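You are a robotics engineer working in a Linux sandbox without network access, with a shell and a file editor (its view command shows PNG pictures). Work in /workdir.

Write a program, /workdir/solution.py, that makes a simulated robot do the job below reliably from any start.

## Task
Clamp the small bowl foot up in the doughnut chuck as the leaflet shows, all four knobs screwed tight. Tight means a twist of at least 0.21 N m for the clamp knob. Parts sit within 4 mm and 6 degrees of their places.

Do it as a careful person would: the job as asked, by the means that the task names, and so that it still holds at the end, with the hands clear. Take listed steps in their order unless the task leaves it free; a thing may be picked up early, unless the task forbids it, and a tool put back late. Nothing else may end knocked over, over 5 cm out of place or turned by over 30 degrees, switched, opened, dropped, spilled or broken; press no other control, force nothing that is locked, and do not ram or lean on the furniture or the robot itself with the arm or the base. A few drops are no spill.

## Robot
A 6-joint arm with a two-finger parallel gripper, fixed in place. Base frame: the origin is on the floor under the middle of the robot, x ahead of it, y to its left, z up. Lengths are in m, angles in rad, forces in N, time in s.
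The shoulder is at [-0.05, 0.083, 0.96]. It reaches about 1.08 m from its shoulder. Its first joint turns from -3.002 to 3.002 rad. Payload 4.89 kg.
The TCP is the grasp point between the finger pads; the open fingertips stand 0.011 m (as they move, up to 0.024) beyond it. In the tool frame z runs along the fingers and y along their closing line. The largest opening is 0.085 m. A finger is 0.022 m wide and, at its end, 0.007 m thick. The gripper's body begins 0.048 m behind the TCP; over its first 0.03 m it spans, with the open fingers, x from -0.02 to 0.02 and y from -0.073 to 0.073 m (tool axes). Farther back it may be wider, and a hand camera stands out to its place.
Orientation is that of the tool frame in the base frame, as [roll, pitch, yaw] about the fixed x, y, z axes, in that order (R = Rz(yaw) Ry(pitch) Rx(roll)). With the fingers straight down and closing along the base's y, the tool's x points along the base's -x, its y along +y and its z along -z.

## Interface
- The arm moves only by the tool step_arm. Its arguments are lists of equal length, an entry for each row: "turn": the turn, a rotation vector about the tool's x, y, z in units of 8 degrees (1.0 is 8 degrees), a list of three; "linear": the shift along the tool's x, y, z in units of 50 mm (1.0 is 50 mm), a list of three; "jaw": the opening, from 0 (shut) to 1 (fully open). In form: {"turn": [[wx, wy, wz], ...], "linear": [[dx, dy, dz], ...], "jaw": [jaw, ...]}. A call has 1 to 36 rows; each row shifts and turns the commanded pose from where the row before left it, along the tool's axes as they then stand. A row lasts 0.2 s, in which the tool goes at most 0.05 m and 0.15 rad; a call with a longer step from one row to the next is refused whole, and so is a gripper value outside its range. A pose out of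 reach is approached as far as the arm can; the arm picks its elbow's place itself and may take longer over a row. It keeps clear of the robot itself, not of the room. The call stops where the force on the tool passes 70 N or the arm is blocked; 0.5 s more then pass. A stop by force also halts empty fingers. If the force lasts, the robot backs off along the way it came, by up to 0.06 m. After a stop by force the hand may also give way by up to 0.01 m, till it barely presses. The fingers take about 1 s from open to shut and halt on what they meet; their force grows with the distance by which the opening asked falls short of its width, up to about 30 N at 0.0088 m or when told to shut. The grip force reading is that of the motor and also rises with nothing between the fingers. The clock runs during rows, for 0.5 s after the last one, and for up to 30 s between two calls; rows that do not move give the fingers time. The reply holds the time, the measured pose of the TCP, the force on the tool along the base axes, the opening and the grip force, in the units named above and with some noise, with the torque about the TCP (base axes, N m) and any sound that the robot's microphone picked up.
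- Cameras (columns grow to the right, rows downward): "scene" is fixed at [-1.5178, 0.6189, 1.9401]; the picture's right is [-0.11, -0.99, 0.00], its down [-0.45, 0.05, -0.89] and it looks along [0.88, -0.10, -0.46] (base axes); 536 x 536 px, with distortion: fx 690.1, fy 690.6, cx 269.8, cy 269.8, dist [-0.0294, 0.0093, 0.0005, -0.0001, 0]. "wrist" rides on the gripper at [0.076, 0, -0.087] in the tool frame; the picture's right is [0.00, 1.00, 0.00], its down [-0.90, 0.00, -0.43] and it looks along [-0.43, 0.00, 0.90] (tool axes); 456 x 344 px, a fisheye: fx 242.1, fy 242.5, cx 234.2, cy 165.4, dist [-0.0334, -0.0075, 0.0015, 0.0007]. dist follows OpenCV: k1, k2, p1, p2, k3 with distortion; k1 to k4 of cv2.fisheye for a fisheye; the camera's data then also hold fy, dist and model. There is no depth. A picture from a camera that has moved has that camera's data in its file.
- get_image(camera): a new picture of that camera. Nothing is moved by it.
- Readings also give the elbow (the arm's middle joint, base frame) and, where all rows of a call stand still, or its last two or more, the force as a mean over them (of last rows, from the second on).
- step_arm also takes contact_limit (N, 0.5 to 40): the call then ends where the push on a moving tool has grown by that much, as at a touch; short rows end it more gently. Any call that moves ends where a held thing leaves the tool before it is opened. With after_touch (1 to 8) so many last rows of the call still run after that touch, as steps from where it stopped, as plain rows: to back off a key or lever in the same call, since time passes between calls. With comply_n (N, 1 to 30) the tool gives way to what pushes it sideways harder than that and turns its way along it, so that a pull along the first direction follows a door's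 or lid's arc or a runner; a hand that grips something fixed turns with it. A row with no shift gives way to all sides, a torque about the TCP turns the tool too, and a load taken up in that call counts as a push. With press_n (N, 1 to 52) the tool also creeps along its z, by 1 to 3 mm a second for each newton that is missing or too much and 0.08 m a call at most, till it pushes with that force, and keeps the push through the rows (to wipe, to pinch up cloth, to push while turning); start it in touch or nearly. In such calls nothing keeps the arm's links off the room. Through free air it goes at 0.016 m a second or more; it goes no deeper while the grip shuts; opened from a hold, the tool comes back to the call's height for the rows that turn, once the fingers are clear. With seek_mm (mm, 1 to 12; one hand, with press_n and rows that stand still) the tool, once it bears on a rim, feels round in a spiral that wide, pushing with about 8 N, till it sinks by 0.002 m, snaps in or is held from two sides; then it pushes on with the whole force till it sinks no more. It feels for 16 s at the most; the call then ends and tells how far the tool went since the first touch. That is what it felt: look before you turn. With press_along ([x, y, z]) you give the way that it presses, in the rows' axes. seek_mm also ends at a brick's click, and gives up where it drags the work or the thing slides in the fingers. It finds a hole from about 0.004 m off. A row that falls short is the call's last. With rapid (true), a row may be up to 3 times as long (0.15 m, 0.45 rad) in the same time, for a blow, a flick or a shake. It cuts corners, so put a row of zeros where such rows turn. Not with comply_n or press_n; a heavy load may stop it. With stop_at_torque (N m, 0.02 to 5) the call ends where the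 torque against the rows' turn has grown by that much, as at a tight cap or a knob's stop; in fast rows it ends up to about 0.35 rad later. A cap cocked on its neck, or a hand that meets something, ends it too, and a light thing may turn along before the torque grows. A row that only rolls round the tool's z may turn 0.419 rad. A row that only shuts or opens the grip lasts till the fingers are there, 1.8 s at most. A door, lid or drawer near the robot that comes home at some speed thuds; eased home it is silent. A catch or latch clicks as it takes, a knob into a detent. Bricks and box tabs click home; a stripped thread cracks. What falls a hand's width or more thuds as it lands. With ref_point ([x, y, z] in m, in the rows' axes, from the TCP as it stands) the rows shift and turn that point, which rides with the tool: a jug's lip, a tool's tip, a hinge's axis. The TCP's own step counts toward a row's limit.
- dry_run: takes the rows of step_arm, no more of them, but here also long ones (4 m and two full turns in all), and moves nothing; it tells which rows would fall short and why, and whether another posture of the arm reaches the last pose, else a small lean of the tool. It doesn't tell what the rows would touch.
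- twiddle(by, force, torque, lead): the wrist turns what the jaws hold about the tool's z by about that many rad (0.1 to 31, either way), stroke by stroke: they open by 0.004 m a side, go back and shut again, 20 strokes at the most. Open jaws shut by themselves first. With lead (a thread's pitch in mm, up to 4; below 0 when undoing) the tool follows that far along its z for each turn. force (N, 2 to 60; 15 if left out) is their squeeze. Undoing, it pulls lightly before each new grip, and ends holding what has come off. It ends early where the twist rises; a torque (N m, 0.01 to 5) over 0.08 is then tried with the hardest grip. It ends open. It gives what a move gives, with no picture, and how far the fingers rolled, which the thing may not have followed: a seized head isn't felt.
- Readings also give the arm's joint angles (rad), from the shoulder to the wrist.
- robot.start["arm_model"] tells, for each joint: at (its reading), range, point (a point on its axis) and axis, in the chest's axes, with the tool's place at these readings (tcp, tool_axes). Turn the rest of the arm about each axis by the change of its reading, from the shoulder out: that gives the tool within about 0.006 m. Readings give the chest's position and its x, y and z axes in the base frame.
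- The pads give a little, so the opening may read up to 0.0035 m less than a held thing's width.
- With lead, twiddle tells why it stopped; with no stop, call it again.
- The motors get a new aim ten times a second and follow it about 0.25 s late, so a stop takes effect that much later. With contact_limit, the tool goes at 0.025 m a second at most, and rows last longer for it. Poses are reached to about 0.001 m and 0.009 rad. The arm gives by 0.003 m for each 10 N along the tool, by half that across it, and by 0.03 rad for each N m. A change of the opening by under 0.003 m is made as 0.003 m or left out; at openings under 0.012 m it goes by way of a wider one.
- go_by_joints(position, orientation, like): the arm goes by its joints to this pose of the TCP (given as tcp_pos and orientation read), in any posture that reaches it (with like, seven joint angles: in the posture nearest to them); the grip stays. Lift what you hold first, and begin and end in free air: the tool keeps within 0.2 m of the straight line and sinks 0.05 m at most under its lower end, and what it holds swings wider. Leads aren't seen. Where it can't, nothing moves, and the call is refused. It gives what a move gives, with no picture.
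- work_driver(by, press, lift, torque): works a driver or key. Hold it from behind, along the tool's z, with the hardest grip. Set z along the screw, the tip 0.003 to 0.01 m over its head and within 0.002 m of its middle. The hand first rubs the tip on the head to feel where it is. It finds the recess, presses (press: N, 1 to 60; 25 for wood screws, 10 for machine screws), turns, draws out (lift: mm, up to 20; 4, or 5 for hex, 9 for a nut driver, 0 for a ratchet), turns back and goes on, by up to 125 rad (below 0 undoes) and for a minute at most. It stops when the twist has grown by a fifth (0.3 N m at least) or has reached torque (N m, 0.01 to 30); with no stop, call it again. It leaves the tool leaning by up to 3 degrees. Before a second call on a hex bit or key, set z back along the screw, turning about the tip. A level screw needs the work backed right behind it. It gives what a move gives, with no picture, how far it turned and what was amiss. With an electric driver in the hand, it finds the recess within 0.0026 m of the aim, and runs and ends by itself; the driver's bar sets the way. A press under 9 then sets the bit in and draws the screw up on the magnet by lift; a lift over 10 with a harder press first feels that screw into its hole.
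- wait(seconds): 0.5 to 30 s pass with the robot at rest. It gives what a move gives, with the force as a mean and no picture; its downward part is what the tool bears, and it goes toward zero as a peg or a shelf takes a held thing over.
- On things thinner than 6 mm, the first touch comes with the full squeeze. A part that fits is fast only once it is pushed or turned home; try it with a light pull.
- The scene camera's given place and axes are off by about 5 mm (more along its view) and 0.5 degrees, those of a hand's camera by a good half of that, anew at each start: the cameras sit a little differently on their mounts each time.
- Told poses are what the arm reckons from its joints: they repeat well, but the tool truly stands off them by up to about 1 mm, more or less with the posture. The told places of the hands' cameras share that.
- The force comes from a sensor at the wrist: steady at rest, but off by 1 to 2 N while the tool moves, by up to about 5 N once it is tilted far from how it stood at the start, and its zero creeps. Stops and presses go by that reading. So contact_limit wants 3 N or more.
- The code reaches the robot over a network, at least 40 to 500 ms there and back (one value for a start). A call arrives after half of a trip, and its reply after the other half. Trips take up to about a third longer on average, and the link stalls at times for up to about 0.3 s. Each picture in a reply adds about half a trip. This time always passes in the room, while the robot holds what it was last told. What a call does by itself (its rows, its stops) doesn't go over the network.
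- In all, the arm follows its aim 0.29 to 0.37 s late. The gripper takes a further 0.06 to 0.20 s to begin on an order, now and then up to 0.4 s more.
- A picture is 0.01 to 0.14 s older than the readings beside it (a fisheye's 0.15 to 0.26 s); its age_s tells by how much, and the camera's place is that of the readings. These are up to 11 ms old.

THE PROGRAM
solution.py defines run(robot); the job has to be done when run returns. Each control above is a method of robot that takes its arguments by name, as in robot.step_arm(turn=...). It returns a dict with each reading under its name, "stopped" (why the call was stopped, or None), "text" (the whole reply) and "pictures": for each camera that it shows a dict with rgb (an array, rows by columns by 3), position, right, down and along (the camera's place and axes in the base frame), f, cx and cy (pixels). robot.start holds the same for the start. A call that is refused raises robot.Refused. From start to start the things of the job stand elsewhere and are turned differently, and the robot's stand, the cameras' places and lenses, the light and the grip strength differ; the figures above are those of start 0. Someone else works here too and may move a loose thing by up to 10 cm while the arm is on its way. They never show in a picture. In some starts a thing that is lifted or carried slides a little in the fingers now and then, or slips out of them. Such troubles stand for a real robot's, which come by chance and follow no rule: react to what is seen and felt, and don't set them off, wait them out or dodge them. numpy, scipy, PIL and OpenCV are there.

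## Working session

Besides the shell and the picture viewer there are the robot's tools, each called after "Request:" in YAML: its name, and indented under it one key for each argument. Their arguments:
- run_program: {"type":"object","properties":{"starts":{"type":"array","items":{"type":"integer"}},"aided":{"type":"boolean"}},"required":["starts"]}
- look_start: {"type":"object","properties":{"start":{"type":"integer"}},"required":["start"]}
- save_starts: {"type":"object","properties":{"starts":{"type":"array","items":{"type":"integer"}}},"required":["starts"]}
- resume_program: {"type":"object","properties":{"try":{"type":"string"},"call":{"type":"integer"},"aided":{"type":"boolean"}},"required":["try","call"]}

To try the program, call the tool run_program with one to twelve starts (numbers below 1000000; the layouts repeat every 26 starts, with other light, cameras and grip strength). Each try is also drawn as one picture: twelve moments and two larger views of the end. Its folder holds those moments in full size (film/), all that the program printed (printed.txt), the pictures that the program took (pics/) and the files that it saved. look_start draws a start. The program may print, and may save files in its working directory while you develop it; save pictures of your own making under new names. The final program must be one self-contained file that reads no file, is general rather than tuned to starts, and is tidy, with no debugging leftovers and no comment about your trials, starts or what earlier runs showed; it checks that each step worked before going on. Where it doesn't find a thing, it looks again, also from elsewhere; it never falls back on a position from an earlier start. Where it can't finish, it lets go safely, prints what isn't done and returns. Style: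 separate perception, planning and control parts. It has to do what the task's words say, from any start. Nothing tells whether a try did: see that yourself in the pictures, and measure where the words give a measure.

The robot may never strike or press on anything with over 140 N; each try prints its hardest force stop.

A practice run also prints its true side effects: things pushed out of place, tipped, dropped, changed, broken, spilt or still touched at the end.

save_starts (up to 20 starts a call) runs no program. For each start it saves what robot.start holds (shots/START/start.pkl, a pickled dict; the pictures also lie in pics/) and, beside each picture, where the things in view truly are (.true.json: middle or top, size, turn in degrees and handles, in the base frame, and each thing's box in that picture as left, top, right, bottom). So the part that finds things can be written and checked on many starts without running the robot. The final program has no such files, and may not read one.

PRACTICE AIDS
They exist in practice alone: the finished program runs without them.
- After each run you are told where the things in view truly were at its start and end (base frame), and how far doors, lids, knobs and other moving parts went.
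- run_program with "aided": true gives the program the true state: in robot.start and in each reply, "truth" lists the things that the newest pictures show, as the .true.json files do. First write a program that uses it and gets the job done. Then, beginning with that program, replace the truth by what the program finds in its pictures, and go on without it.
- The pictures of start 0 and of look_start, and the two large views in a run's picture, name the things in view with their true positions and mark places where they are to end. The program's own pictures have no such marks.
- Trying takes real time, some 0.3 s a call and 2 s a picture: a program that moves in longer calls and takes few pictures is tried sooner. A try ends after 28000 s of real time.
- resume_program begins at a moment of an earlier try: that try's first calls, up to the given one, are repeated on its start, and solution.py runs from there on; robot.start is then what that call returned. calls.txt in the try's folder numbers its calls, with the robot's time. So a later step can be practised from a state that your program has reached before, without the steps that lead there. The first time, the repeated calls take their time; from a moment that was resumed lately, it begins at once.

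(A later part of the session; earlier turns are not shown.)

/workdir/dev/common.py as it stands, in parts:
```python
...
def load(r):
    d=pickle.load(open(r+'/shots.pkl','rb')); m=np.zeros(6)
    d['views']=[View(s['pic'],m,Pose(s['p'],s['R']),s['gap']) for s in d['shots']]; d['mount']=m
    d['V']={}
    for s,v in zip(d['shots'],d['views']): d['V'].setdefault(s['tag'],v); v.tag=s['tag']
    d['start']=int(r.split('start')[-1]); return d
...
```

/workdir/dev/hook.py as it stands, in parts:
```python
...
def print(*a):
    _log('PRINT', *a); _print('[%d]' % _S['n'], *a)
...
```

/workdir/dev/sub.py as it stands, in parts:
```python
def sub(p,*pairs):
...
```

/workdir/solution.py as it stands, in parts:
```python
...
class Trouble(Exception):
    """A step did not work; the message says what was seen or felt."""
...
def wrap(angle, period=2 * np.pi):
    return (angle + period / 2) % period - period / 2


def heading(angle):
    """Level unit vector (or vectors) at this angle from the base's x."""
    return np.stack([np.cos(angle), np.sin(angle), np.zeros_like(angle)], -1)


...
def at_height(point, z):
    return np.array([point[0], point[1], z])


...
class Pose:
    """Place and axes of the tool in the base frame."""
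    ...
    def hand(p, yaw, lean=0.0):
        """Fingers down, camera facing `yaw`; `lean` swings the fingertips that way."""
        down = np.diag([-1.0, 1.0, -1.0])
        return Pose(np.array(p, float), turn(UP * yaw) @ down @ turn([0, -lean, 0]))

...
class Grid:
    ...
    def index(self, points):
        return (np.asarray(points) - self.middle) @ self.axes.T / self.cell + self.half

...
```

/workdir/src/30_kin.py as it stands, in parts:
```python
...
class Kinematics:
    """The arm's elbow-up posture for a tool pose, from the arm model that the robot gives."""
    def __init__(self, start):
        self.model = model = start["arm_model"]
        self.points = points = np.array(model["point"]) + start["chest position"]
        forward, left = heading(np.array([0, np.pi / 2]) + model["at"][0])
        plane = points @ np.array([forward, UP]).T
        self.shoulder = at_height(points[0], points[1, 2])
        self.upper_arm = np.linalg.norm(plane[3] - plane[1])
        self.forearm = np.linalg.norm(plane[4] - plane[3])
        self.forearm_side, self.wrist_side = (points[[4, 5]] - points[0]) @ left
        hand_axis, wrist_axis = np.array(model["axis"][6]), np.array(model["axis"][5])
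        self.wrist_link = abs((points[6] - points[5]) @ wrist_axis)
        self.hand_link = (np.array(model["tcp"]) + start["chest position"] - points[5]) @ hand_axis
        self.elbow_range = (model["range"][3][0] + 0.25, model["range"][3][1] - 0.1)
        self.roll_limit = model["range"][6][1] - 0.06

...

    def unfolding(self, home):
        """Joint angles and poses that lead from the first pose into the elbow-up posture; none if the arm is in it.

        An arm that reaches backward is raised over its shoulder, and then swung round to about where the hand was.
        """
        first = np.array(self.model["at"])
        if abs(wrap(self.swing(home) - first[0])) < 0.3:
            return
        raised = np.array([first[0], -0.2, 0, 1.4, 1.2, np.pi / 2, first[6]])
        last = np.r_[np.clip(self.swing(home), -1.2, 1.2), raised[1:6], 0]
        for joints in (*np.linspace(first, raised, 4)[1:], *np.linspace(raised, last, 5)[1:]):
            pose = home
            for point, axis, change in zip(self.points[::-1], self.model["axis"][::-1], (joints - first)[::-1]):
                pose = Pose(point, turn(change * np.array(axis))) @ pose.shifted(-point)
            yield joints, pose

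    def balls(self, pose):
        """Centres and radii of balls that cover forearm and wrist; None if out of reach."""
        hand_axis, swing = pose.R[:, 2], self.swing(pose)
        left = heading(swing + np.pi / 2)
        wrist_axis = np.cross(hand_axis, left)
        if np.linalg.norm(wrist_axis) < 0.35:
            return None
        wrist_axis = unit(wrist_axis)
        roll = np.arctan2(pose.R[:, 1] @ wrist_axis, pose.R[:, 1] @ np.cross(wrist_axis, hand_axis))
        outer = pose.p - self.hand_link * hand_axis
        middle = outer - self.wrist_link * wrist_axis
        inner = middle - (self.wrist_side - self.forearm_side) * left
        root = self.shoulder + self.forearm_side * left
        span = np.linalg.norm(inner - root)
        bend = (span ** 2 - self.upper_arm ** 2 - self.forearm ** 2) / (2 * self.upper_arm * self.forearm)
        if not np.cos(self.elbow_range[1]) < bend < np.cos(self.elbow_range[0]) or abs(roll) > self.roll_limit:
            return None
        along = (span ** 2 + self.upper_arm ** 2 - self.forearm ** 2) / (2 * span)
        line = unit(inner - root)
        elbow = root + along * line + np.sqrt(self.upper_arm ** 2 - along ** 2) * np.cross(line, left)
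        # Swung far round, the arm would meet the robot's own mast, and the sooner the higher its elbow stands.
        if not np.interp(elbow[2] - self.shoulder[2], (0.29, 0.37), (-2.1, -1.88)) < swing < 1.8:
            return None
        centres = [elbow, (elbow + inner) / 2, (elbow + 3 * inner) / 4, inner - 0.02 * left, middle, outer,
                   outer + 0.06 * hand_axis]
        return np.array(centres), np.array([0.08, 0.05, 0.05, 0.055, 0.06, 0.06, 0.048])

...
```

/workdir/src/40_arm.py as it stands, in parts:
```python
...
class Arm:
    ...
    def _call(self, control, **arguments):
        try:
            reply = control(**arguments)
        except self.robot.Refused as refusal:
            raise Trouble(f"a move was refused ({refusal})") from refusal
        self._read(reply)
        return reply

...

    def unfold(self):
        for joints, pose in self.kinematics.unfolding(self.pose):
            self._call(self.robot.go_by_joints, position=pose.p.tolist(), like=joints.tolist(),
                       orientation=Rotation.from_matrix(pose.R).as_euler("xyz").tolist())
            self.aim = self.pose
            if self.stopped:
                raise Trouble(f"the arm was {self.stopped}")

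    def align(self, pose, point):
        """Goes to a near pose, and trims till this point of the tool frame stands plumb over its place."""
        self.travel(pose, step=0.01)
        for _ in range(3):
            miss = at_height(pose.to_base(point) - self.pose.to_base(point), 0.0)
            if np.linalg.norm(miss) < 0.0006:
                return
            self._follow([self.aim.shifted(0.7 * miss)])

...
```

```bash
cd /workdir; ls runs | tail -12; for d in runs/05[5-9]* runs/06*; do echo == $d; cat $d/printed.txt 2>/dev/null | head -30; done
```

```text
055_start13011
056_start13011
056_start26167
056_start26176
056_start26193
056_start26462
057_start13011
058_start13011
058_start26167
059_start26167
060_start26167
061_start26167
== runs/055_start13011
[1.651, -1.468, 0.0, 1.332, -0.136, 1.571, 1.653]
-1.0 refused it found no way there; nothing moved
-1.2 refused it found no way there; nothing moved
-0.6 refused it found no way there; nothing moved
0 refused it found no way there; nothing moved
0.6 refused it found no way there; nothing moved
1.2 refused it found no way there; nothing moved
== runs/056_start13011
[0] Stopped: a move was refused (it found no way there; nothing moved). Not done: centring block, rim pad, bowl, cork collar, stop sleeve, clamp ring, clamp knob.
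calls 0 pics 0 cpu 0
== runs/056_start26167
[0] Stopped: a move was refused (it found no way there; nothing moved). Not done: centring block, rim pad, bowl, cork collar, stop sleeve, clamp ring, clamp knob.
calls 0 pics 0 cpu 0
== runs/056_start26176
[14] missing [] [ 0.3749 -0.6571  0.7959]
[14] Done: the bowl is clamped and all four knobs are tight.
calls 14 pics 7 cpu 6
== runs/056_start26193
[0] Stopped: a move was refused (it found no way there; nothing moved). Not done: centring block, rim pad, bowl, cork collar, stop sleeve, clamp ring, clamp knob.
calls 0 pics 0 cpu 0
== runs/056_start26462
[14] missing [] [ 0.3761 -0.6562  0.796 ]
[14] Done: the bowl is clamped and all four knobs are tight.
calls 14 pics 7 cpu 6
== runs/057_start13011
up ({1: -0.2, 3: 1.4},) -> would fall short: row 5, 6, 7, 8, 9, 10, 11, 12, 13, 14, 15, 16, 17, 18, 19, 20, 21, 22, 23, 24, 25, 26, 27, 28, 29, 30, 31, 32, 33, 34, 35, 36 (row 5: the arm would meet the robot's body; short by 0.023 m and 0.0 rad; another posture of the arm reaches the la
q1- ({0: 0.0},) -> would fall short: row 1, 2, 3, 4, 5, 6, 7, 8, 9, 10, 11, 12, 13, 14, 15, 16, 17, 18, 19, 20, 21, 22, 23, 24, 25, 26, 27, 28, 29, 30, 31, 32, 33, 34, 35, 36 (row 1: the arm would meet the robot's body; short by 0.016 m and 0.035 rad; another posture of the arm 
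q1+ ({0: 2.9},) -> would fall short: row 3, 4, 5, 6, 7, 8, 9, 10, 11, 12, 13, 14, 15, 16, 17, 18, 19, 20, 21, 22, 23, 24, 25, 26, 27, 28, 29, 30, 31, 32, 33, 34, 35, 36 (row 3: the arm would meet the robot's body; short by 0.009 m and 0.017 rad; another posture of the arm reache
roll+ ({6: 3.0},) -> every row is in reach
roll- ({6: -3.0},) -> every row is in reach
straighten ({3: 0.5},) -> every row is in reach
bend ({3: 1.8},) -> would fall short: row 25, 26, 27, 28, 29, 30, 31, 32, 33, 34, 35, 36 (row 25: the arm would meet the robot's body; short by 0.005 m and 0.0 rad; no clear posture reaches the last pose from here)
lower ({1: -1.64},) -> every row is in reach
lift ({1: -0.9, 3: 0.6},) -> every row is in reach
== runs/058_start13011
ok [ 1.65 -0.95  0.    0.55 -0.4   1.57  1.65] [-0.04 -0.41  1.33] [1.651, -0.949, 0.0, 0.546, -0.4, 1.571, 1.651] None [0.2, -0.3, 0.4]
refused [ 1.65 -0.75  0.    0.25  0.3   1.57  1.65] [-0.05 -0.24  1.52]
refused [ 1.65 -0.65  0.    0.25  1.17  1.57  1.65] [-0.06 -0.18  1.76]
refused [ 1.65 -0.35  0.    0.25  1.47  1.57  1.65] [-0.08  0.05  1.85]
refused [1.65 0.05 0.   0.25 1.87 1.57 1.65] [-0.1   0.37  1.86]
refused [1.65 0.   0.   0.8  1.6  1.57 1.65] [-0.12  0.51  1.56]
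refused [ 1.65 -0.1   0.    1.4   1.3   1.57  1.65] [-0.11  0.42  1.25]
refused [ 0.9  -0.1   0.    1.4   1.3   1.57  0.9 ] [0.23 0.42 1.25]
refused [ 0.2  -0.1   0.    1.4   1.3   1.57  0.2 ] [0.46 0.22 1.25]
refused [-0.5  -0.1   0.    1.4   1.3   1.57  0.  ] [ 0.51 -0.09  1.25]
refused [-1.2  -0.1   0.    1.4   1.3   1.57  0.  ] [ 0.34 -0.36  1.25]
== runs/058_start26167
ok [ 1.56 -0.95  0.    0.55 -0.4   1.57  1.56] [-0.08 -0.4   1.33] [1.559, -0.949, 0.0, 0.548, -0.4, 1.571, 1.559] None [-0.3, -0.1, -0.3]
refused [ 1.56 -0.75  0.    0.25  0.3   1.57  1.56] [-0.08 -0.23  1.52]
refused [ 1.56 -0.65  0.    0.25  1.17  1.57  1.56] [-0.08 -0.17  1.76]
refused [ 1.56 -0.35  0.    0.25  1.47  1.57  1.56] [-0.07  0.06  1.85]
refused [1.56 0.05 0.   0.25 1.87 1.57 1.56] [-0.07  0.38  1.86]
refused [1.56 0.   0.   0.8  1.6  1.57 1.56] [-0.07  0.53  1.56]
refused [ 1.56 -0.1   0.    1.4   1.3   1.57  1.56] [-0.07  0.44  1.25]
refused [ 0.9  -0.1   0.    1.4   1.3   1.57  0.9 ] [0.23 0.42 1.25]
refused [ 0.2  -0.1   0.    1.4   1.3   1.57  0.2 ] [0.46 0.22 1.25]
refused [-0.5  -0.1   0.    1.4   1.3   1.57  0.  ] [ 0.51 -0.09  1.25]
refused [-1.2  -0.1   0.    1.4   1.3   1.57  0.  ] [ 0.34 -0.36  1.25]
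== runs/059_start26167
ok [ 1.56 -0.95  0.    0.55 -0.4   1.57  1.56] [-0.08 -0.4   1.33] [1.559, -0.949, 0.0, 0.55, -0.4, 1.571, 1.559] None [-0.5, 0.1, -0.4]
refused [ 1.56 -0.95  0.    0.55 -0.4   2.74  1.56] [ 0.14 -0.4   1.47]
refused [ 1.56 -0.8   0.    0.3  -0.5   2.74  1.56] [ 0.14 -0.39  1.51]
refused [ 1.65 -0.8   0.    0.3  -0.5   2.74  1.56] [ 0.18 -0.38  1.51]
refused [ 1.73 -0.8   0.    0.3  -0.5   2.74  1.56] [ 0.21 -0.37  1.51]
refused [ 1.8  -0.8   0.    0.3  -0.5   2.74  1.56] [ 0.24 -0.36  1.51]
refused [ 1.56 -0.8   0.    0.3   0.5   2.74  1.56] [ 0.14 -0.36  1.63]
refused [ 1.65 -0.8   0.    0.3   0.5   2.74  1.56] [ 0.18 -0.35  1.63]
refused [ 1.73 -0.8   0.    0.3   0.5   2.74  1.56] [ 0.2  -0.34  1.63]
refused [ 1.8  -0.8   0.    0.3   0.5   2.74  1.56] [ 0.23 -0.33  1.63]
refused [ 1.56 -0.65  0.    0.25 -0.4   2.74  1.56] [ 0.14 -0.31  1.57]
refused [ 1.65 -0.65  0.    0.25 -0.4   2.74  1.56] [ 0.17 -0.3   1.57]
refused [ 1.73 -0.65  0.    0.25 -0.4   2.74  1.56] [ 0.2  -0.29  1.57]
refused [ 1.8  -0.65  0.    0.25 -0.4   2.74  1.56] [ 0.22 -0.28  1.57]
refused [ 1.56 -0.65  0.    0.25  0.6   2.74  1.56] [ 0.15 -0.28  1.69]
refused [ 1.65 -0.65  0.    0.25  0.6   2.74  1.56] [ 0.17 -0.27  1.69]
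refused [ 1.73 -0.65  0.    0.25  0.6   2.74  1.56] [ 0.19 -0.26  1.69]
refused [ 1.8  -0.65  0.    0.25  0.6   2.74  1.56] [ 0.21 -0.25  1.69]
refused [ 1.56 -0.5   0.    0.25 -0.25  2.74  1.56] [ 0.15 -0.2   1.62]
refused [ 1.65 -0.5   0.    0.25 -0.25  2.74  1.56] [ 0.16 -0.19  1.62]
refused [ 1.73 -0.5   0.    0.25 -0.25  2.74  1.56] [ 0.18 -0.18  1.62]
refused [ 1.8  -0.5   0.    0.25 -0.25  2.74  1.56] [ 0.19 -0.18  1.62]
refused [ 1.56 -0.5   0.    0.25  0.75  2.74  1.56] [ 0.15 -0.17  1.75]
refused [ 1.65 -0.5   0.    0.25  0.75  2.74  1.56] [ 0.16 -0.16  1.75]
refused [ 1.73 -0.5   0.    0.25  0.75  2.74  1.56] [ 0.17 -0.15  1.75]
refused [ 1.8  -0.5   0.    0.25  0.75  2.74  1.56] [ 0.18 -0.14  1.75]
refused [ 1.56 -0.35  0.    0.25 -0.1   2.74  1.56] [ 0.15 -0.09  1.66]
refused [ 1.65 -0.35  0.    0.25 -0.1   2.74  1.56] [ 0.16 -0.08  1.66]
refused [ 1.73 -0.35  0.    0.25 -0.1   2.74  1.56] [ 0.16 -0.07  1.66]
refused [ 1.8  -0.35  0.    0.25 -0.1   2.74  1.56] [ 0.17 -0.06  1.66]
== runs/060_start26167
q1 1.56b 1.72b
ok [ 1.56 -1.3   0.    0.9  -0.4   1.57  1.56] q1 1.56b 1.72b q2 -1.06b q4 0.80b
ok [ 1.56 -1.1   0.    0.55 -0.55  1.57  1.56] q1 1.56b 1.76b q2 -0.82b q4 0.45b
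ok [ 1.56 -1.1   0.    0.55  0.25  1.57  1.56] q1 1.56b 1.76b q2 -1.06b q4 0.45b
no [ 1.56 -1.1   0.    0.55  1.05  1.57  1.56]
ok [ 1.61 -1.08  0.    0.52  0.46  1.51  1.46] q1 1.61b 1.77b q2 -1.08b q4 0.46b
no [ 1.56 -0.95  0.    0.35  1.8   1.57  1.56]
== runs/061_start26167
ok [ 1.71 -1.05  0.    0.2  -0.85  1.57  1.56] q1 1.71b 1.75b q2 -0.69b q4 1.15 None [0.0, 0.3, 0.1]
ok [ 1.71 -1.04  0.    0.18  0.13  1.57  1.56] q1 1.71b 1.75b q2 -0.80b q4 2.13 None [-0.9, -1.8, -1.3]
ok [ 1.71 -1.05  0.    0.2   1.15  1.57  1.56] q1 1.71b 1.75b q2 -0.69b q4 3.15 None [0.3, -3.4, -2.4]
ok [ 1.71 -0.84  0.    0.18  1.34  1.57  1.56] q1 1.71b 1.79b q2 -0.68b q4 3.34 None [0.6, -3.0, -2.0]
no [ 1.71 -0.65  0.    0.2   1.55  1.57  1.56]
```

```bash
cd /workdir; cat dev/sub.py; python3 - <<'E'
exec(open('dev/sub.py').read())
s=open('src/30_kin.py').read()
a=s.index('    def unfolding(self, home):'); b=s.index('    def balls(self, pose):')
s=s[:a]+'''    def unfolded(self, pose, joints):
        """For an arm that reaches backward, a pose on that side and its elbow-up joint angles; else None."""
        if abs(wrap(self.swing(pose) - joints[0])) < 0.3:
            return None
        swing = float(np.clip(self.swing(pose), -1.2, 1.2))
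        ahead = Pose.hand(at_height(self.shoulder + 0.5 * heading(swing), pose.p[2]), swing)
        return ahead, [float(self.swing(ahead)), 0.0, 0.0, 1.7, 1.7, np.pi / 2, 0.0]

'''+s[b:]
s=s.replace('self.model = model =','model =').replace('self.points = points =','points =')
open('src/30_kin.py','w').write(s)
s=open('src/40_arm.py').read()
a=s.index('    def unfold(self):'); b=s.index('    def align(self')
s=s[:a]+'''    def unfold(self):
        """All moves are planned for the elbow-up posture, so an arm that starts in another is first taken there."""
        goal = self.kinematics.unfolded(self.pose, self.robot.start["joint angles"])
        if goal:
            pose, joints = goal
            self._call(self.robot.go_by_joints, position=pose.p.tolist(), like=joints,
                       orientation=Rotation.from_matrix(pose.R).as_euler("xyz").tolist())
            self.aim = self.pose
            if self.stopped:
                raise Trouble(f"the arm was {self.stopped}")

'''+s[b:]
open('src/40_arm.py','w').write(s)
E
python3 dev/build.py; wc solution.py; python3 -m pyflakes solution.py 2>&1 | head; awk 'length>120' solution.py; grep -n "class Trouble" -A14 solution.py; grep -n "self.model\|self.points" solution.py
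python3 - <<'E'
import pickle,glob,numpy as np
exec(open('/workdir/solution.py').read())
n=0;f=[]
for p in sorted(glob.glob('/workdir/shots/*/start.pkl')):
    s=pickle.load(open(p,'rb')); K=Kinematics(s)
    pose=Pose(np.array(s["tcp_pos"]), Rotation.from_euler("xyz", s["orientation"]).as_matrix())
    g=K.unfolded(pose,s['joint angles']); n+=1
    if g: f.append((p,g[0].p.round(2),np.round(g[1],2)))
print(n,f)
E
```

```text
def sub(p,*pairs):
    s=open(p).read()
    for a,b in zip(pairs[::2],pairs[1::2]):
        if isinstance(a,tuple):
            i=s.index(a[0]); j=s.index(a[1],i) if a[1] else len(s); s=s[:i]+b+s[j:]
        else:
            assert s.count(a)==1,(p,a,s.count(a)); s=s.replace(a,b)
    open(p,'w').write(s)
  2266  13341 113403 solution.py
python3.13: No module named pyflakes
26:class Trouble(Exception):
27-    """A step did not work; the message says what was seen or felt."""
28-
29-
30-class Slipped(Trouble):
31-    """The part that was held is no longer in the fingers."""
32-
33-
34-class Hopeless(Trouble):
35-    """Trying again would not help."""
36-
37-
38-# A fit to a picture that shows too little fails inside numpy or OpenCV; that is a trouble like any other.
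39-TROUBLES = (Trouble, ValueError, IndexError, cv2.error)
40-
575:        return Edges(self.view, self.sought, self.points[keep], self.spots[keep], self.normals[keep],
580:        return np.sum((self.view.project(frame.to_base(self.points)) - self.spots) * self.normals, -1)
86 [('/workdir/shots/26167/start.pkl', array([ 0.24, -0.47,  1.15]), array([-1.47,  0.  ,  0.  ,  1.7 ,  1.7 ,  1.57,  0.  ])), ('/workdir/shots/26193/start.pkl', array([ 0.24, -0.47,  1.15]), array([-1.47,  0.  ,  0.  ,  1.7 ,  1.7 ,  1.57,  0.  ]))]
```

```bash
cd /workdir; cat src/00_head.py src/05_dims.py src/10_camera.py
```

```text
"""Clamp the small bowl, foot up, in the doughnut chuck.

The leaflet's order: centring block, rim pad, bowl, cork collar, four stop
sleeves, clamp ring, four clamp knobs.

The file has four parts: perception (pictures to places), planning (places to
poses and paths), control (poses to calls of the robot) and the job itself.
Lengths are in metres, angles in radians, forces in newtons.
"""
from contextlib import suppress
from dataclasses import dataclass, replace
from functools import cached_property, lru_cache
from itertools import product

import cv2
import numpy as np
from scipy import ndimage
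from scipy.optimize import least_squares
from scipy.spatial.distance import cdist
from scipy.spatial.transform import Rotation

UP = np.array([0.0, 0.0, 1.0])
BENCH_Z = 0.74


class Trouble(Exception):
    """A step did not work; the message says what was seen or felt."""


class Slipped(Trouble):
    """The part that was held is no longer in the fingers."""


class Hopeless(Trouble):
    """Trying again would not help."""


# A fit to a picture that shows too little fails inside numpy or OpenCV; that is a trouble like any other.
TROUBLES = (Trouble, ValueError, IndexError, cv2.error)


def unit(vector):
    return vector / np.maximum(np.linalg.norm(vector, axis=-1, keepdims=True), 1e-12)


def wrap(angle, period=2 * np.pi):
    return (angle + period / 2) % period - period / 2


def heading(angle):
    """Level unit vector (or vectors) at this angle from the base's x."""
    return np.stack([np.cos(angle), np.sin(angle), np.zeros_like(angle)], -1)


def bearing(vector):
    return np.arctan2(vector[1], vector[0])


def at_height(point, z):
    return np.array([point[0], point[1], z])


def apart(a, b):
    """Level distance between two points."""
    return float(np.hypot(a[0] - b[0], a[1] - b[1]))


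def angle_between(a, b):
    return float(np.arctan2(np.linalg.norm(np.cross(a, b)), a @ b))


def turn(rotation_vector):
    return Rotation.from_rotvec(rotation_vector).as_matrix()


def turn_vector(matrix):
    return Rotation.from_matrix(matrix).as_rotvec()


@dataclass
class Pose:
    """Place and axes of the tool in the base frame."""
    p: np.ndarray
    R: np.ndarray

    @staticmethod
    def hand(p, yaw, lean=0.0):
        """Fingers down, camera facing `yaw`; `lean` swings the fingertips that way."""
        down = np.diag([-1.0, 1.0, -1.0])
        return Pose(np.array(p, float), turn(UP * yaw) @ down @ turn([0, -lean, 0]))

    @property
    def yaw(self):
        return bearing(self.R[:, 1]) - np.pi / 2

    def shifted(self, shift):
        return Pose(self.p + shift, self.R)

    def nudged(self, twist):
        """Shifted by twist[:3] and turned about its own origin by twist[3:], both in base axes."""
        return Pose(self.p + twist[:3], turn(twist[3:]) @ self.R)

    def near(self, other, distance, angle):
        return np.linalg.norm(self.p - other.p) < distance and np.trace(self.R.T @ other.R) > 1 + 2 * np.cos(angle)

    def __matmul__(self, other):
        return Pose(self.to_base(other.p), self.R @ other.R)

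    def inverse(self):
        return Pose(-self.p @ self.R, self.R.T)

    def to_base(self, points):
        return self.p + np.asarray(points) @ self.R.T

    def to_tool(self, points):
        return (np.asarray(points) - self.p) @ self.R


def standing(place, yaw=0.0):
    """Frame of a thing that stands level."""
    return Pose(np.array(place, float), turn(UP * yaw))


# ------------------------------------------------------------------- the parts

# Tints of the materials (see `tint`), as differences from the bench's green.
WOOD = np.array([0.232, -0.225, 0.3])
PALE_WOOD = np.array([0.195, -0.188, 0.2])
RUBBER = np.array([-0.24, 0.37, -0.17])
CORK = np.array([0.36, -0.34, 0.19])
CHERRY = np.array([0.49, -0.31, -0.15])
RED = np.array([1.0, 0.06, -0.5])
PAPER = np.array([0.10, 0.055, 0.35])
STEEL = np.array([0.1, 0.06, 0.3])

# The chuck's frame lies in the middle of its disc's top, with a stud on its x axis.
CHUCK_Z, CHUCK_RADIUS, CHUCK_THICKNESS = BENCH_Z + 0.056, 0.096, 0.018
STUDS = 0.079 * heading(np.arange(4) * np.pi / 2)
STUD_RADIUS, STUD_HEIGHT, PIN_HEIGHT = 0.004, 0.084, 0.015


@dataclass(frozen=True, eq=False)
class Kind:
    """A turned part; its frame lies in the middle of its underside."""
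    name: str
    material: np.ndarray
    profile: tuple
    bore: float = 0.0

    @property
    def radius(self):
        return max(radius for radius, _ in self.profile)

    @property
    def height(self):
        return self.profile[-1][1]


BLOCK = Kind("centring block", PALE_WOOD,
             ((0.048, 0), (0.048, 0.014), (0.036, 0.028), (0.016, 0.028), (0.016, 0.040)))
PAD = Kind("rim pad", RUBBER, ((0.068, 0), (0.068, 0.008)), bore=0.049)
BOWL = Kind("bowl", CHERRY, ((0.0554, 0), (0.0554, 0.012), (0.053, 0.024), (0.0487, 0.035), (0.0415, 0.046),
                             (0.022, 0.046), (0.022, 0.060)))
COLLAR = Kind("cork collar", CORK, ((0.044, 0), (0.044, 0.008)), bore=0.023)
SLEEVE = Kind("stop sleeve", STEEL, ((0.0094, 0), (0.0094, 0.062)), bore=0.0045)
RING = Kind("clamp ring", WOOD, ((0.092, 0), (0.092, 0.012)), bore=0.034)
KNOB = Kind("clamp knob", RED, ((0.011, 0), (0.011, 0.006), (0.0153, 0.007), (0.0153, 0.018)), bore=0.0036)
RING_HOLE, KNOB_MOUTH = 0.005, 0.0044
THREAD, LEAD = 0.008, 0.00125   # how far a knob is screwed down, and by how much in one turn
DISC = Kind("chuck", WOOD, ((CHUCK_RADIUS, 0), (CHUCK_RADIUS, CHUCK_THICKNESS)))
STUD = Kind("stud", STEEL, ((STUD_RADIUS, 0), (STUD_RADIUS, STUD_HEIGHT)))

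# The leaflet's order, and for each part the places of its underside in the chuck's frame.
SEATS = {BLOCK: [0 * UP], PAD: [0 * UP], BOWL: [0.008 * UP], COLLAR: [0.054 * UP], SLEEVE: list(STUDS),
         RING: [0.062 * UP], KNOB: list(STUDS + 0.074 * UP)}
PARTS = tuple(SEATS)
FLAT, SYMMETRIC = (PAD, COLLAR, RING), (PAD, COLLAR, RING, SLEEVE)


@dataclass(eq=False)
class Thing:
    kind: Kind
    frame: Pose

    @property
    def middle(self):
        return self.frame.to_base(UP * self.kind.height / 2)

    @property
    def tilt(self):
        return angle_between(self.frame.R[:, 2], UP)

    @property
    def on_its_side(self):
        return self.kind in (SLEEVE, KNOB) and abs(np.cos(self.tilt)) < 0.7

    @property
    def stands_on_bench(self):
        return self.tilt < 0.001 and abs(self.frame.p[2] - BENCH_Z) < 0.0005

    def overlaps(self, other):
        """Whether another of its kind could not be where it is said to be, as this one is in the way."""
        x, y, z = (other.middle - self.middle) @ self.frame.R
        return np.hypot(x, y) < 1.7 * self.kind.radius and abs(z) < max(1.5 * self.kind.radius, 0.8 * self.kind.height)

    def flipped(self):
        """The same body, taken to stand on its other end."""
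        return Thing(self.kind, self.frame @ Pose(UP * self.kind.height, np.diag([1.0, -1.0, -1.0])))

    def resting(self):
        """Its stable poses on the bench at about this place."""
        kind, place, yaw = self.kind, at_height(self.middle, BENCH_Z), bearing(self.frame.R[:, 2])
        upright = Thing(kind, standing(place))
        spins = {KNOB: np.arange(8) * np.pi / 4, SLEEVE: (0, 0.3, -0.3)}.get(kind, ())
        lying = [along(kind, place + UP * kind.radius, heading(yaw + spin)) for spin in spins]
        return [upright] + [upright.flipped()] * (kind not in SYMMETRIC) + lying

    def surface(self, faces=True):
        """Points about 10 mm apart on the part's flank, and on the faces of a flat one."""
        profile = np.array(self.kind.profile)
        if faces and self.kind in FLAT:
            profile = np.array([(self.kind.bore, 0), *profile, (self.kind.bore, self.kind.height)])
        steps = np.r_[0, np.cumsum(np.linalg.norm(np.diff(profile, axis=0), axis=1))]
        marks = np.union1d(steps, np.arange(0, steps[-1], 0.012))
        rings = zip(np.interp(marks, steps, profile[:, 0]), np.interp(marks, steps, profile[:, 1]))
        return self.frame.to_base(np.concatenate([circle(radius, height, max(8, int(radius * 700)))[0]
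                                                  for radius, height in rings]))


def frames_along(axes):
    """Rotation matrices whose z lies along these directions."""
    side = unit(np.cross(axes, [0.31, 0.95, 0.02]))
    return np.stack([side, np.cross(axes, side), axes], -1)


def along(kind, middle, axis):
    return Thing(kind, Pose(middle - axis * kind.height / 2, frames_along(axis)))


# ------------------------------------------------------------------ perception

CAMERA, CAMERA_AXIS, OPEN = np.array([0.076, 0.0, -0.087]), np.array([-0.43, 0.0, 0.9]), 0.085


def finger_reach(gap):
    """How far the fingertips stand beyond the TCP; they swing on parallel links."""
    return np.sqrt(0.0572 ** 2 - (gap / 2 - 0.0049) ** 2) - 0.0318


def hand_boxes(gap):
    """The gripper as boxes (low corner, high corner) in the tool frame."""
    tip, half = finger_reach(gap), gap / 2
    boxes = [((-0.020, -0.045, -0.098), (0.020, 0.045, -0.050))]
    for x, y0, y1, z0, z1 in ((0.011, half, half + 0.009, tip - 0.005, tip),
                              (0.011, half, half + 0.014, tip - 0.039, tip - 0.005),
                              (0.014, half - 0.002, half + 0.031, -0.050, tip - 0.039),
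                              (0.020, max(half - 0.012, 0.009), half + 0.012, -0.050, tip - 0.050),
                              (0.011, 0.045, max(0.066, half + 0.031), -0.085, -0.042)):
        boxes += [((-x, y0, z0), (x, y1, z1)), ((-x, -y1, z0), (x, -y0, z1))]
    return np.array(boxes)


def tint(rgb):
    """Log red/green, log blue/green and log green: a colour cast only shifts these."""
    logs = np.log(np.maximum(rgb, 0) + 4.0)
    return np.stack([logs[..., 0] - logs[..., 1], logs[..., 2] - logs[..., 1], logs[..., 1]], -1)


def in_sight(points, eye, screens):
    """Which points are not hidden from the eye by any of these level discs (middle, radius)."""
    to_eye, clear = eye - points, np.ones(points.shape[:-1], bool)
    for middle, radius in screens:
        rise = middle[2] - points[..., 2]
        crossing = points[..., :2] + to_eye[..., :2] * (rise / to_eye[..., 2])[..., None]
        clear &= (rise < 0.002) | (np.sum((crossing - middle[:2]) ** 2, -1) > (radius + 0.002) ** 2)
    return clear


def look_up(image, spots):
    """An image's values between its pixels; 0 outside it."""
    flat = spots.reshape(-1, 2).astype(np.float32)
    values = cv2.remap(image, np.resize(flat, (len(flat) // 1024 + 1, 1024, 2)), None, cv2.INTER_LINEAR)
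    return values.reshape(-1, *image.shape[2:])[:len(flat)].reshape(*spots.shape[:-1], *image.shape[2:])


class View:
    """A picture with its camera.

    `mount` corrects the camera's told place and axes. `screens` are level discs
    (middle, radius) that are known to hide what lies behind them.
    """

    def __init__(self, picture, mount=None, tool=None, gap=None):
        self.rgb, self.screens = picture["rgb"].astype(np.float32), []
        self.mount = np.zeros(6) if mount is None else mount
        self.tool, self.gap = tool, gap
        # Taken from the tool's pose, a hand camera's place agrees best with where the fingers are.
        self.told_place = np.array(picture["position"], float) if tool is None else tool.to_base(CAMERA)
        axes = np.array([picture["right"], picture["down"], picture["along"]], float)
        self.told_axes = Rotation.from_matrix(axes.T).as_matrix()
        self.focal = np.array([picture["f"], picture["fy"]], float)
        self.centre = np.array([picture["cx"], picture["cy"]], float) - 0.5
        self.dist = np.array(picture["dist"], float)
        self.fisheye = picture["model"] == "fisheye"
        self.usable = self._usable_pixels()

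    @property
    def place(self):
        return self.told_place + self.told_axes @ self.mount[:3]

    @property
    def axes(self):
        return self.told_axes @ turn(self.mount[3:])

    def _usable_pixels(self):
        """1 where a pixel shows the room, 0 on the picture's border and on the gripper."""
        height, width = self.rgb.shape[:2]
        usable = np.zeros((height, width), np.float32)
        usable[2:-2, 2:-2] = 1
        if self.tool is None:
            return usable
        spots = np.moveaxis(np.mgrid[0:width:2, 0:height:2], 0, -1) + 0.5
        hidden = np.linalg.norm(spots - self.centre, axis=-1) > self.focal[0]
        eye, rays = self.tool.to_tool(self.place), self.rays(spots) @ self.tool.R + 1e-12
        margin = 0.0015 if self.mount.any() else 0.004
        for low, high in hand_boxes(self.gap):
            near, far = (low - margin - eye) / rays, (high + margin - eye) / rays
            hidden |= np.minimum(near, far).max(-1) < np.maximum(near, far).min(-1)
        return usable * ~np.kron(hidden.T, np.ones((2, 2), bool))[:height, :width]

    def _bend(self, value):
        """The lens's distortion of an angle (fisheye) or a slope (plain lens)."""
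        k = self.dist
        return value * np.polyval([k[3], k[2], k[1], k[0], 1] if self.fisheye else [k[4], k[1], k[0], 1], value ** 2)

    def rays(self, spots):
        flat = (np.asarray(spots, float) - self.centre) / self.focal
        bent = np.maximum(np.linalg.norm(flat, axis=-1, keepdims=True), 1e-9)
        straight = bent
        for _ in range(5):
            straight = straight * bent / self._bend(straight)
        angle = straight if self.fisheye else np.arctan(straight)
        return np.concatenate([flat / bent * np.sin(angle), np.cos(angle)], -1) @ self.axes.T

    def project(self, points):
        local = (np.asarray(points, float) - self.place) @ self.axes
        flat, depth = local[..., :2], local[..., 2:]
        radius = np.maximum(np.linalg.norm(flat, axis=-1, keepdims=True), 1e-12)
        angle = np.arctan2(radius, depth)
        bent = self._bend(np.minimum(angle, 1.6) if self.fisheye else np.tan(np.minimum(angle, 1.1)))
        return flat / radius * bent * self.focal + self.centre

    def pixels(self, spots):
        """Colours at picture positions, and whether each is a usable one."""
        return look_up(self.rgb, spots), look_up(self.usable, spots) > 0.99

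    def on_level(self, z):
        """For each pixel, where its ray comes down to this height (far off if it never does)."""
        rays = self.rays(np.moveaxis(np.indices(self.usable.shape)[::-1], 0, -1))
        return self.place + rays * (z - self.place[2]) / np.minimum(rays[..., 2:], -0.01)

    def cover(self, thing):
        """Mask of the pixels that a thing covers."""
        def rim(radius, height):
            return np.round(self.project(thing.frame.to_base(circle(radius, height, 36)[0]))).astype(np.int32)

        mask, kind = np.zeros(self.usable.shape, np.uint8), thing.kind
        if (thing.middle - self.place) @ self.axes[:, 2] > 0:
            for low, high in zip(kind.profile, kind.profile[1:]):
                cv2.fillConvexPoly(mask, cv2.convexHull(np.concatenate([rim(*low), rim(*high)])), 1)
            if kind in FLAT:
                holes = [cv2.fillPoly(np.zeros_like(mask), [rim(kind.bore, end)], 1) for end in (0, kind.height)]
                mask[(holes[0] & holes[1]) > 0] = 0
        return mask > 0

    @cached_property
    def well_inside(self):
        return cv2.erode(self.usable, np.ones((25, 25))) > 0

    def shows(self, points, tool=None):
        """From 0 to 1, how well this camera would show points were the tool at `tool`: best near by and from above."""
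        motion = self.tool @ (tool or self.tool).inverse()
        eye = motion.to_tool(self.place)
        spots = np.clip(self.project(motion.to_base(points)), 0, np.array(self.usable.shape[::-1]) - 1).astype(int)
        distance = np.linalg.norm(eye - points, axis=-1)
        seen = self.well_inside[spots[:, 1], spots[:, 0]] & (distance < 0.42) & in_sight(points, eye, self.screens)
        return seen * np.interp((eye[2] - points[:, 2]) / distance, (0.3, 0.72), (0, 1))

    def sample(self, points):
        colours, seen = self.pixels(self.project(points))
        return colours, seen & in_sight(points, self.place, self.screens)


class Grid:
    """Level square cells round a point; the first index runs along `yaw`."""

    def __init__(self, middle, half_length, half_width, cell, yaw=0.0):
        self.middle, self.cell = at_height(middle, 0.0), cell
        self.axes = heading(np.array([yaw, yaw + np.pi / 2]))
        self.half = np.round(np.array([half_length, half_width]) / cell).astype(int)
        self.shape = tuple(2 * self.half + 1)

    def point(self, index, z):
        return self.middle + (np.asarray(index) - self.half) * self.cell @ self.axes + z * UP

    def points(self, z):
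        return self.point(np.moveaxis(np.indices(self.shape), 0, -1), z)

    def index(self, points):
        return (np.asarray(points) - self.middle) @ self.axes.T / self.cell + self.half

    def ring_mean(self, values, inner, outer):
        """For each cell, the mean of `values` over a ring round it (a disc for inner <= 0)."""
        size = int(outer / self.cell) + 1
        radius = np.hypot(*np.mgrid[-size:size + 1, -size:size + 1])
        kernel = np.clip(outer / self.cell - radius + 0.5, 0, 1)
        if inner > 0:
            kernel *= np.clip(radius - inner / self.cell + 0.5, 0, 1)
        return cv2.filter2D(values.astype(np.float32), -1, (kernel / kernel.sum()).astype(np.float32),
                            borderType=cv2.BORDER_CONSTANT)
```

```bash
cd /workdir; cp -r src dev/src_v9; cp solution.py dev/plain_v9.py
md5sum solution.py
```

```text
d2018d167daa245da3f3f83932c43938  solution.py
```

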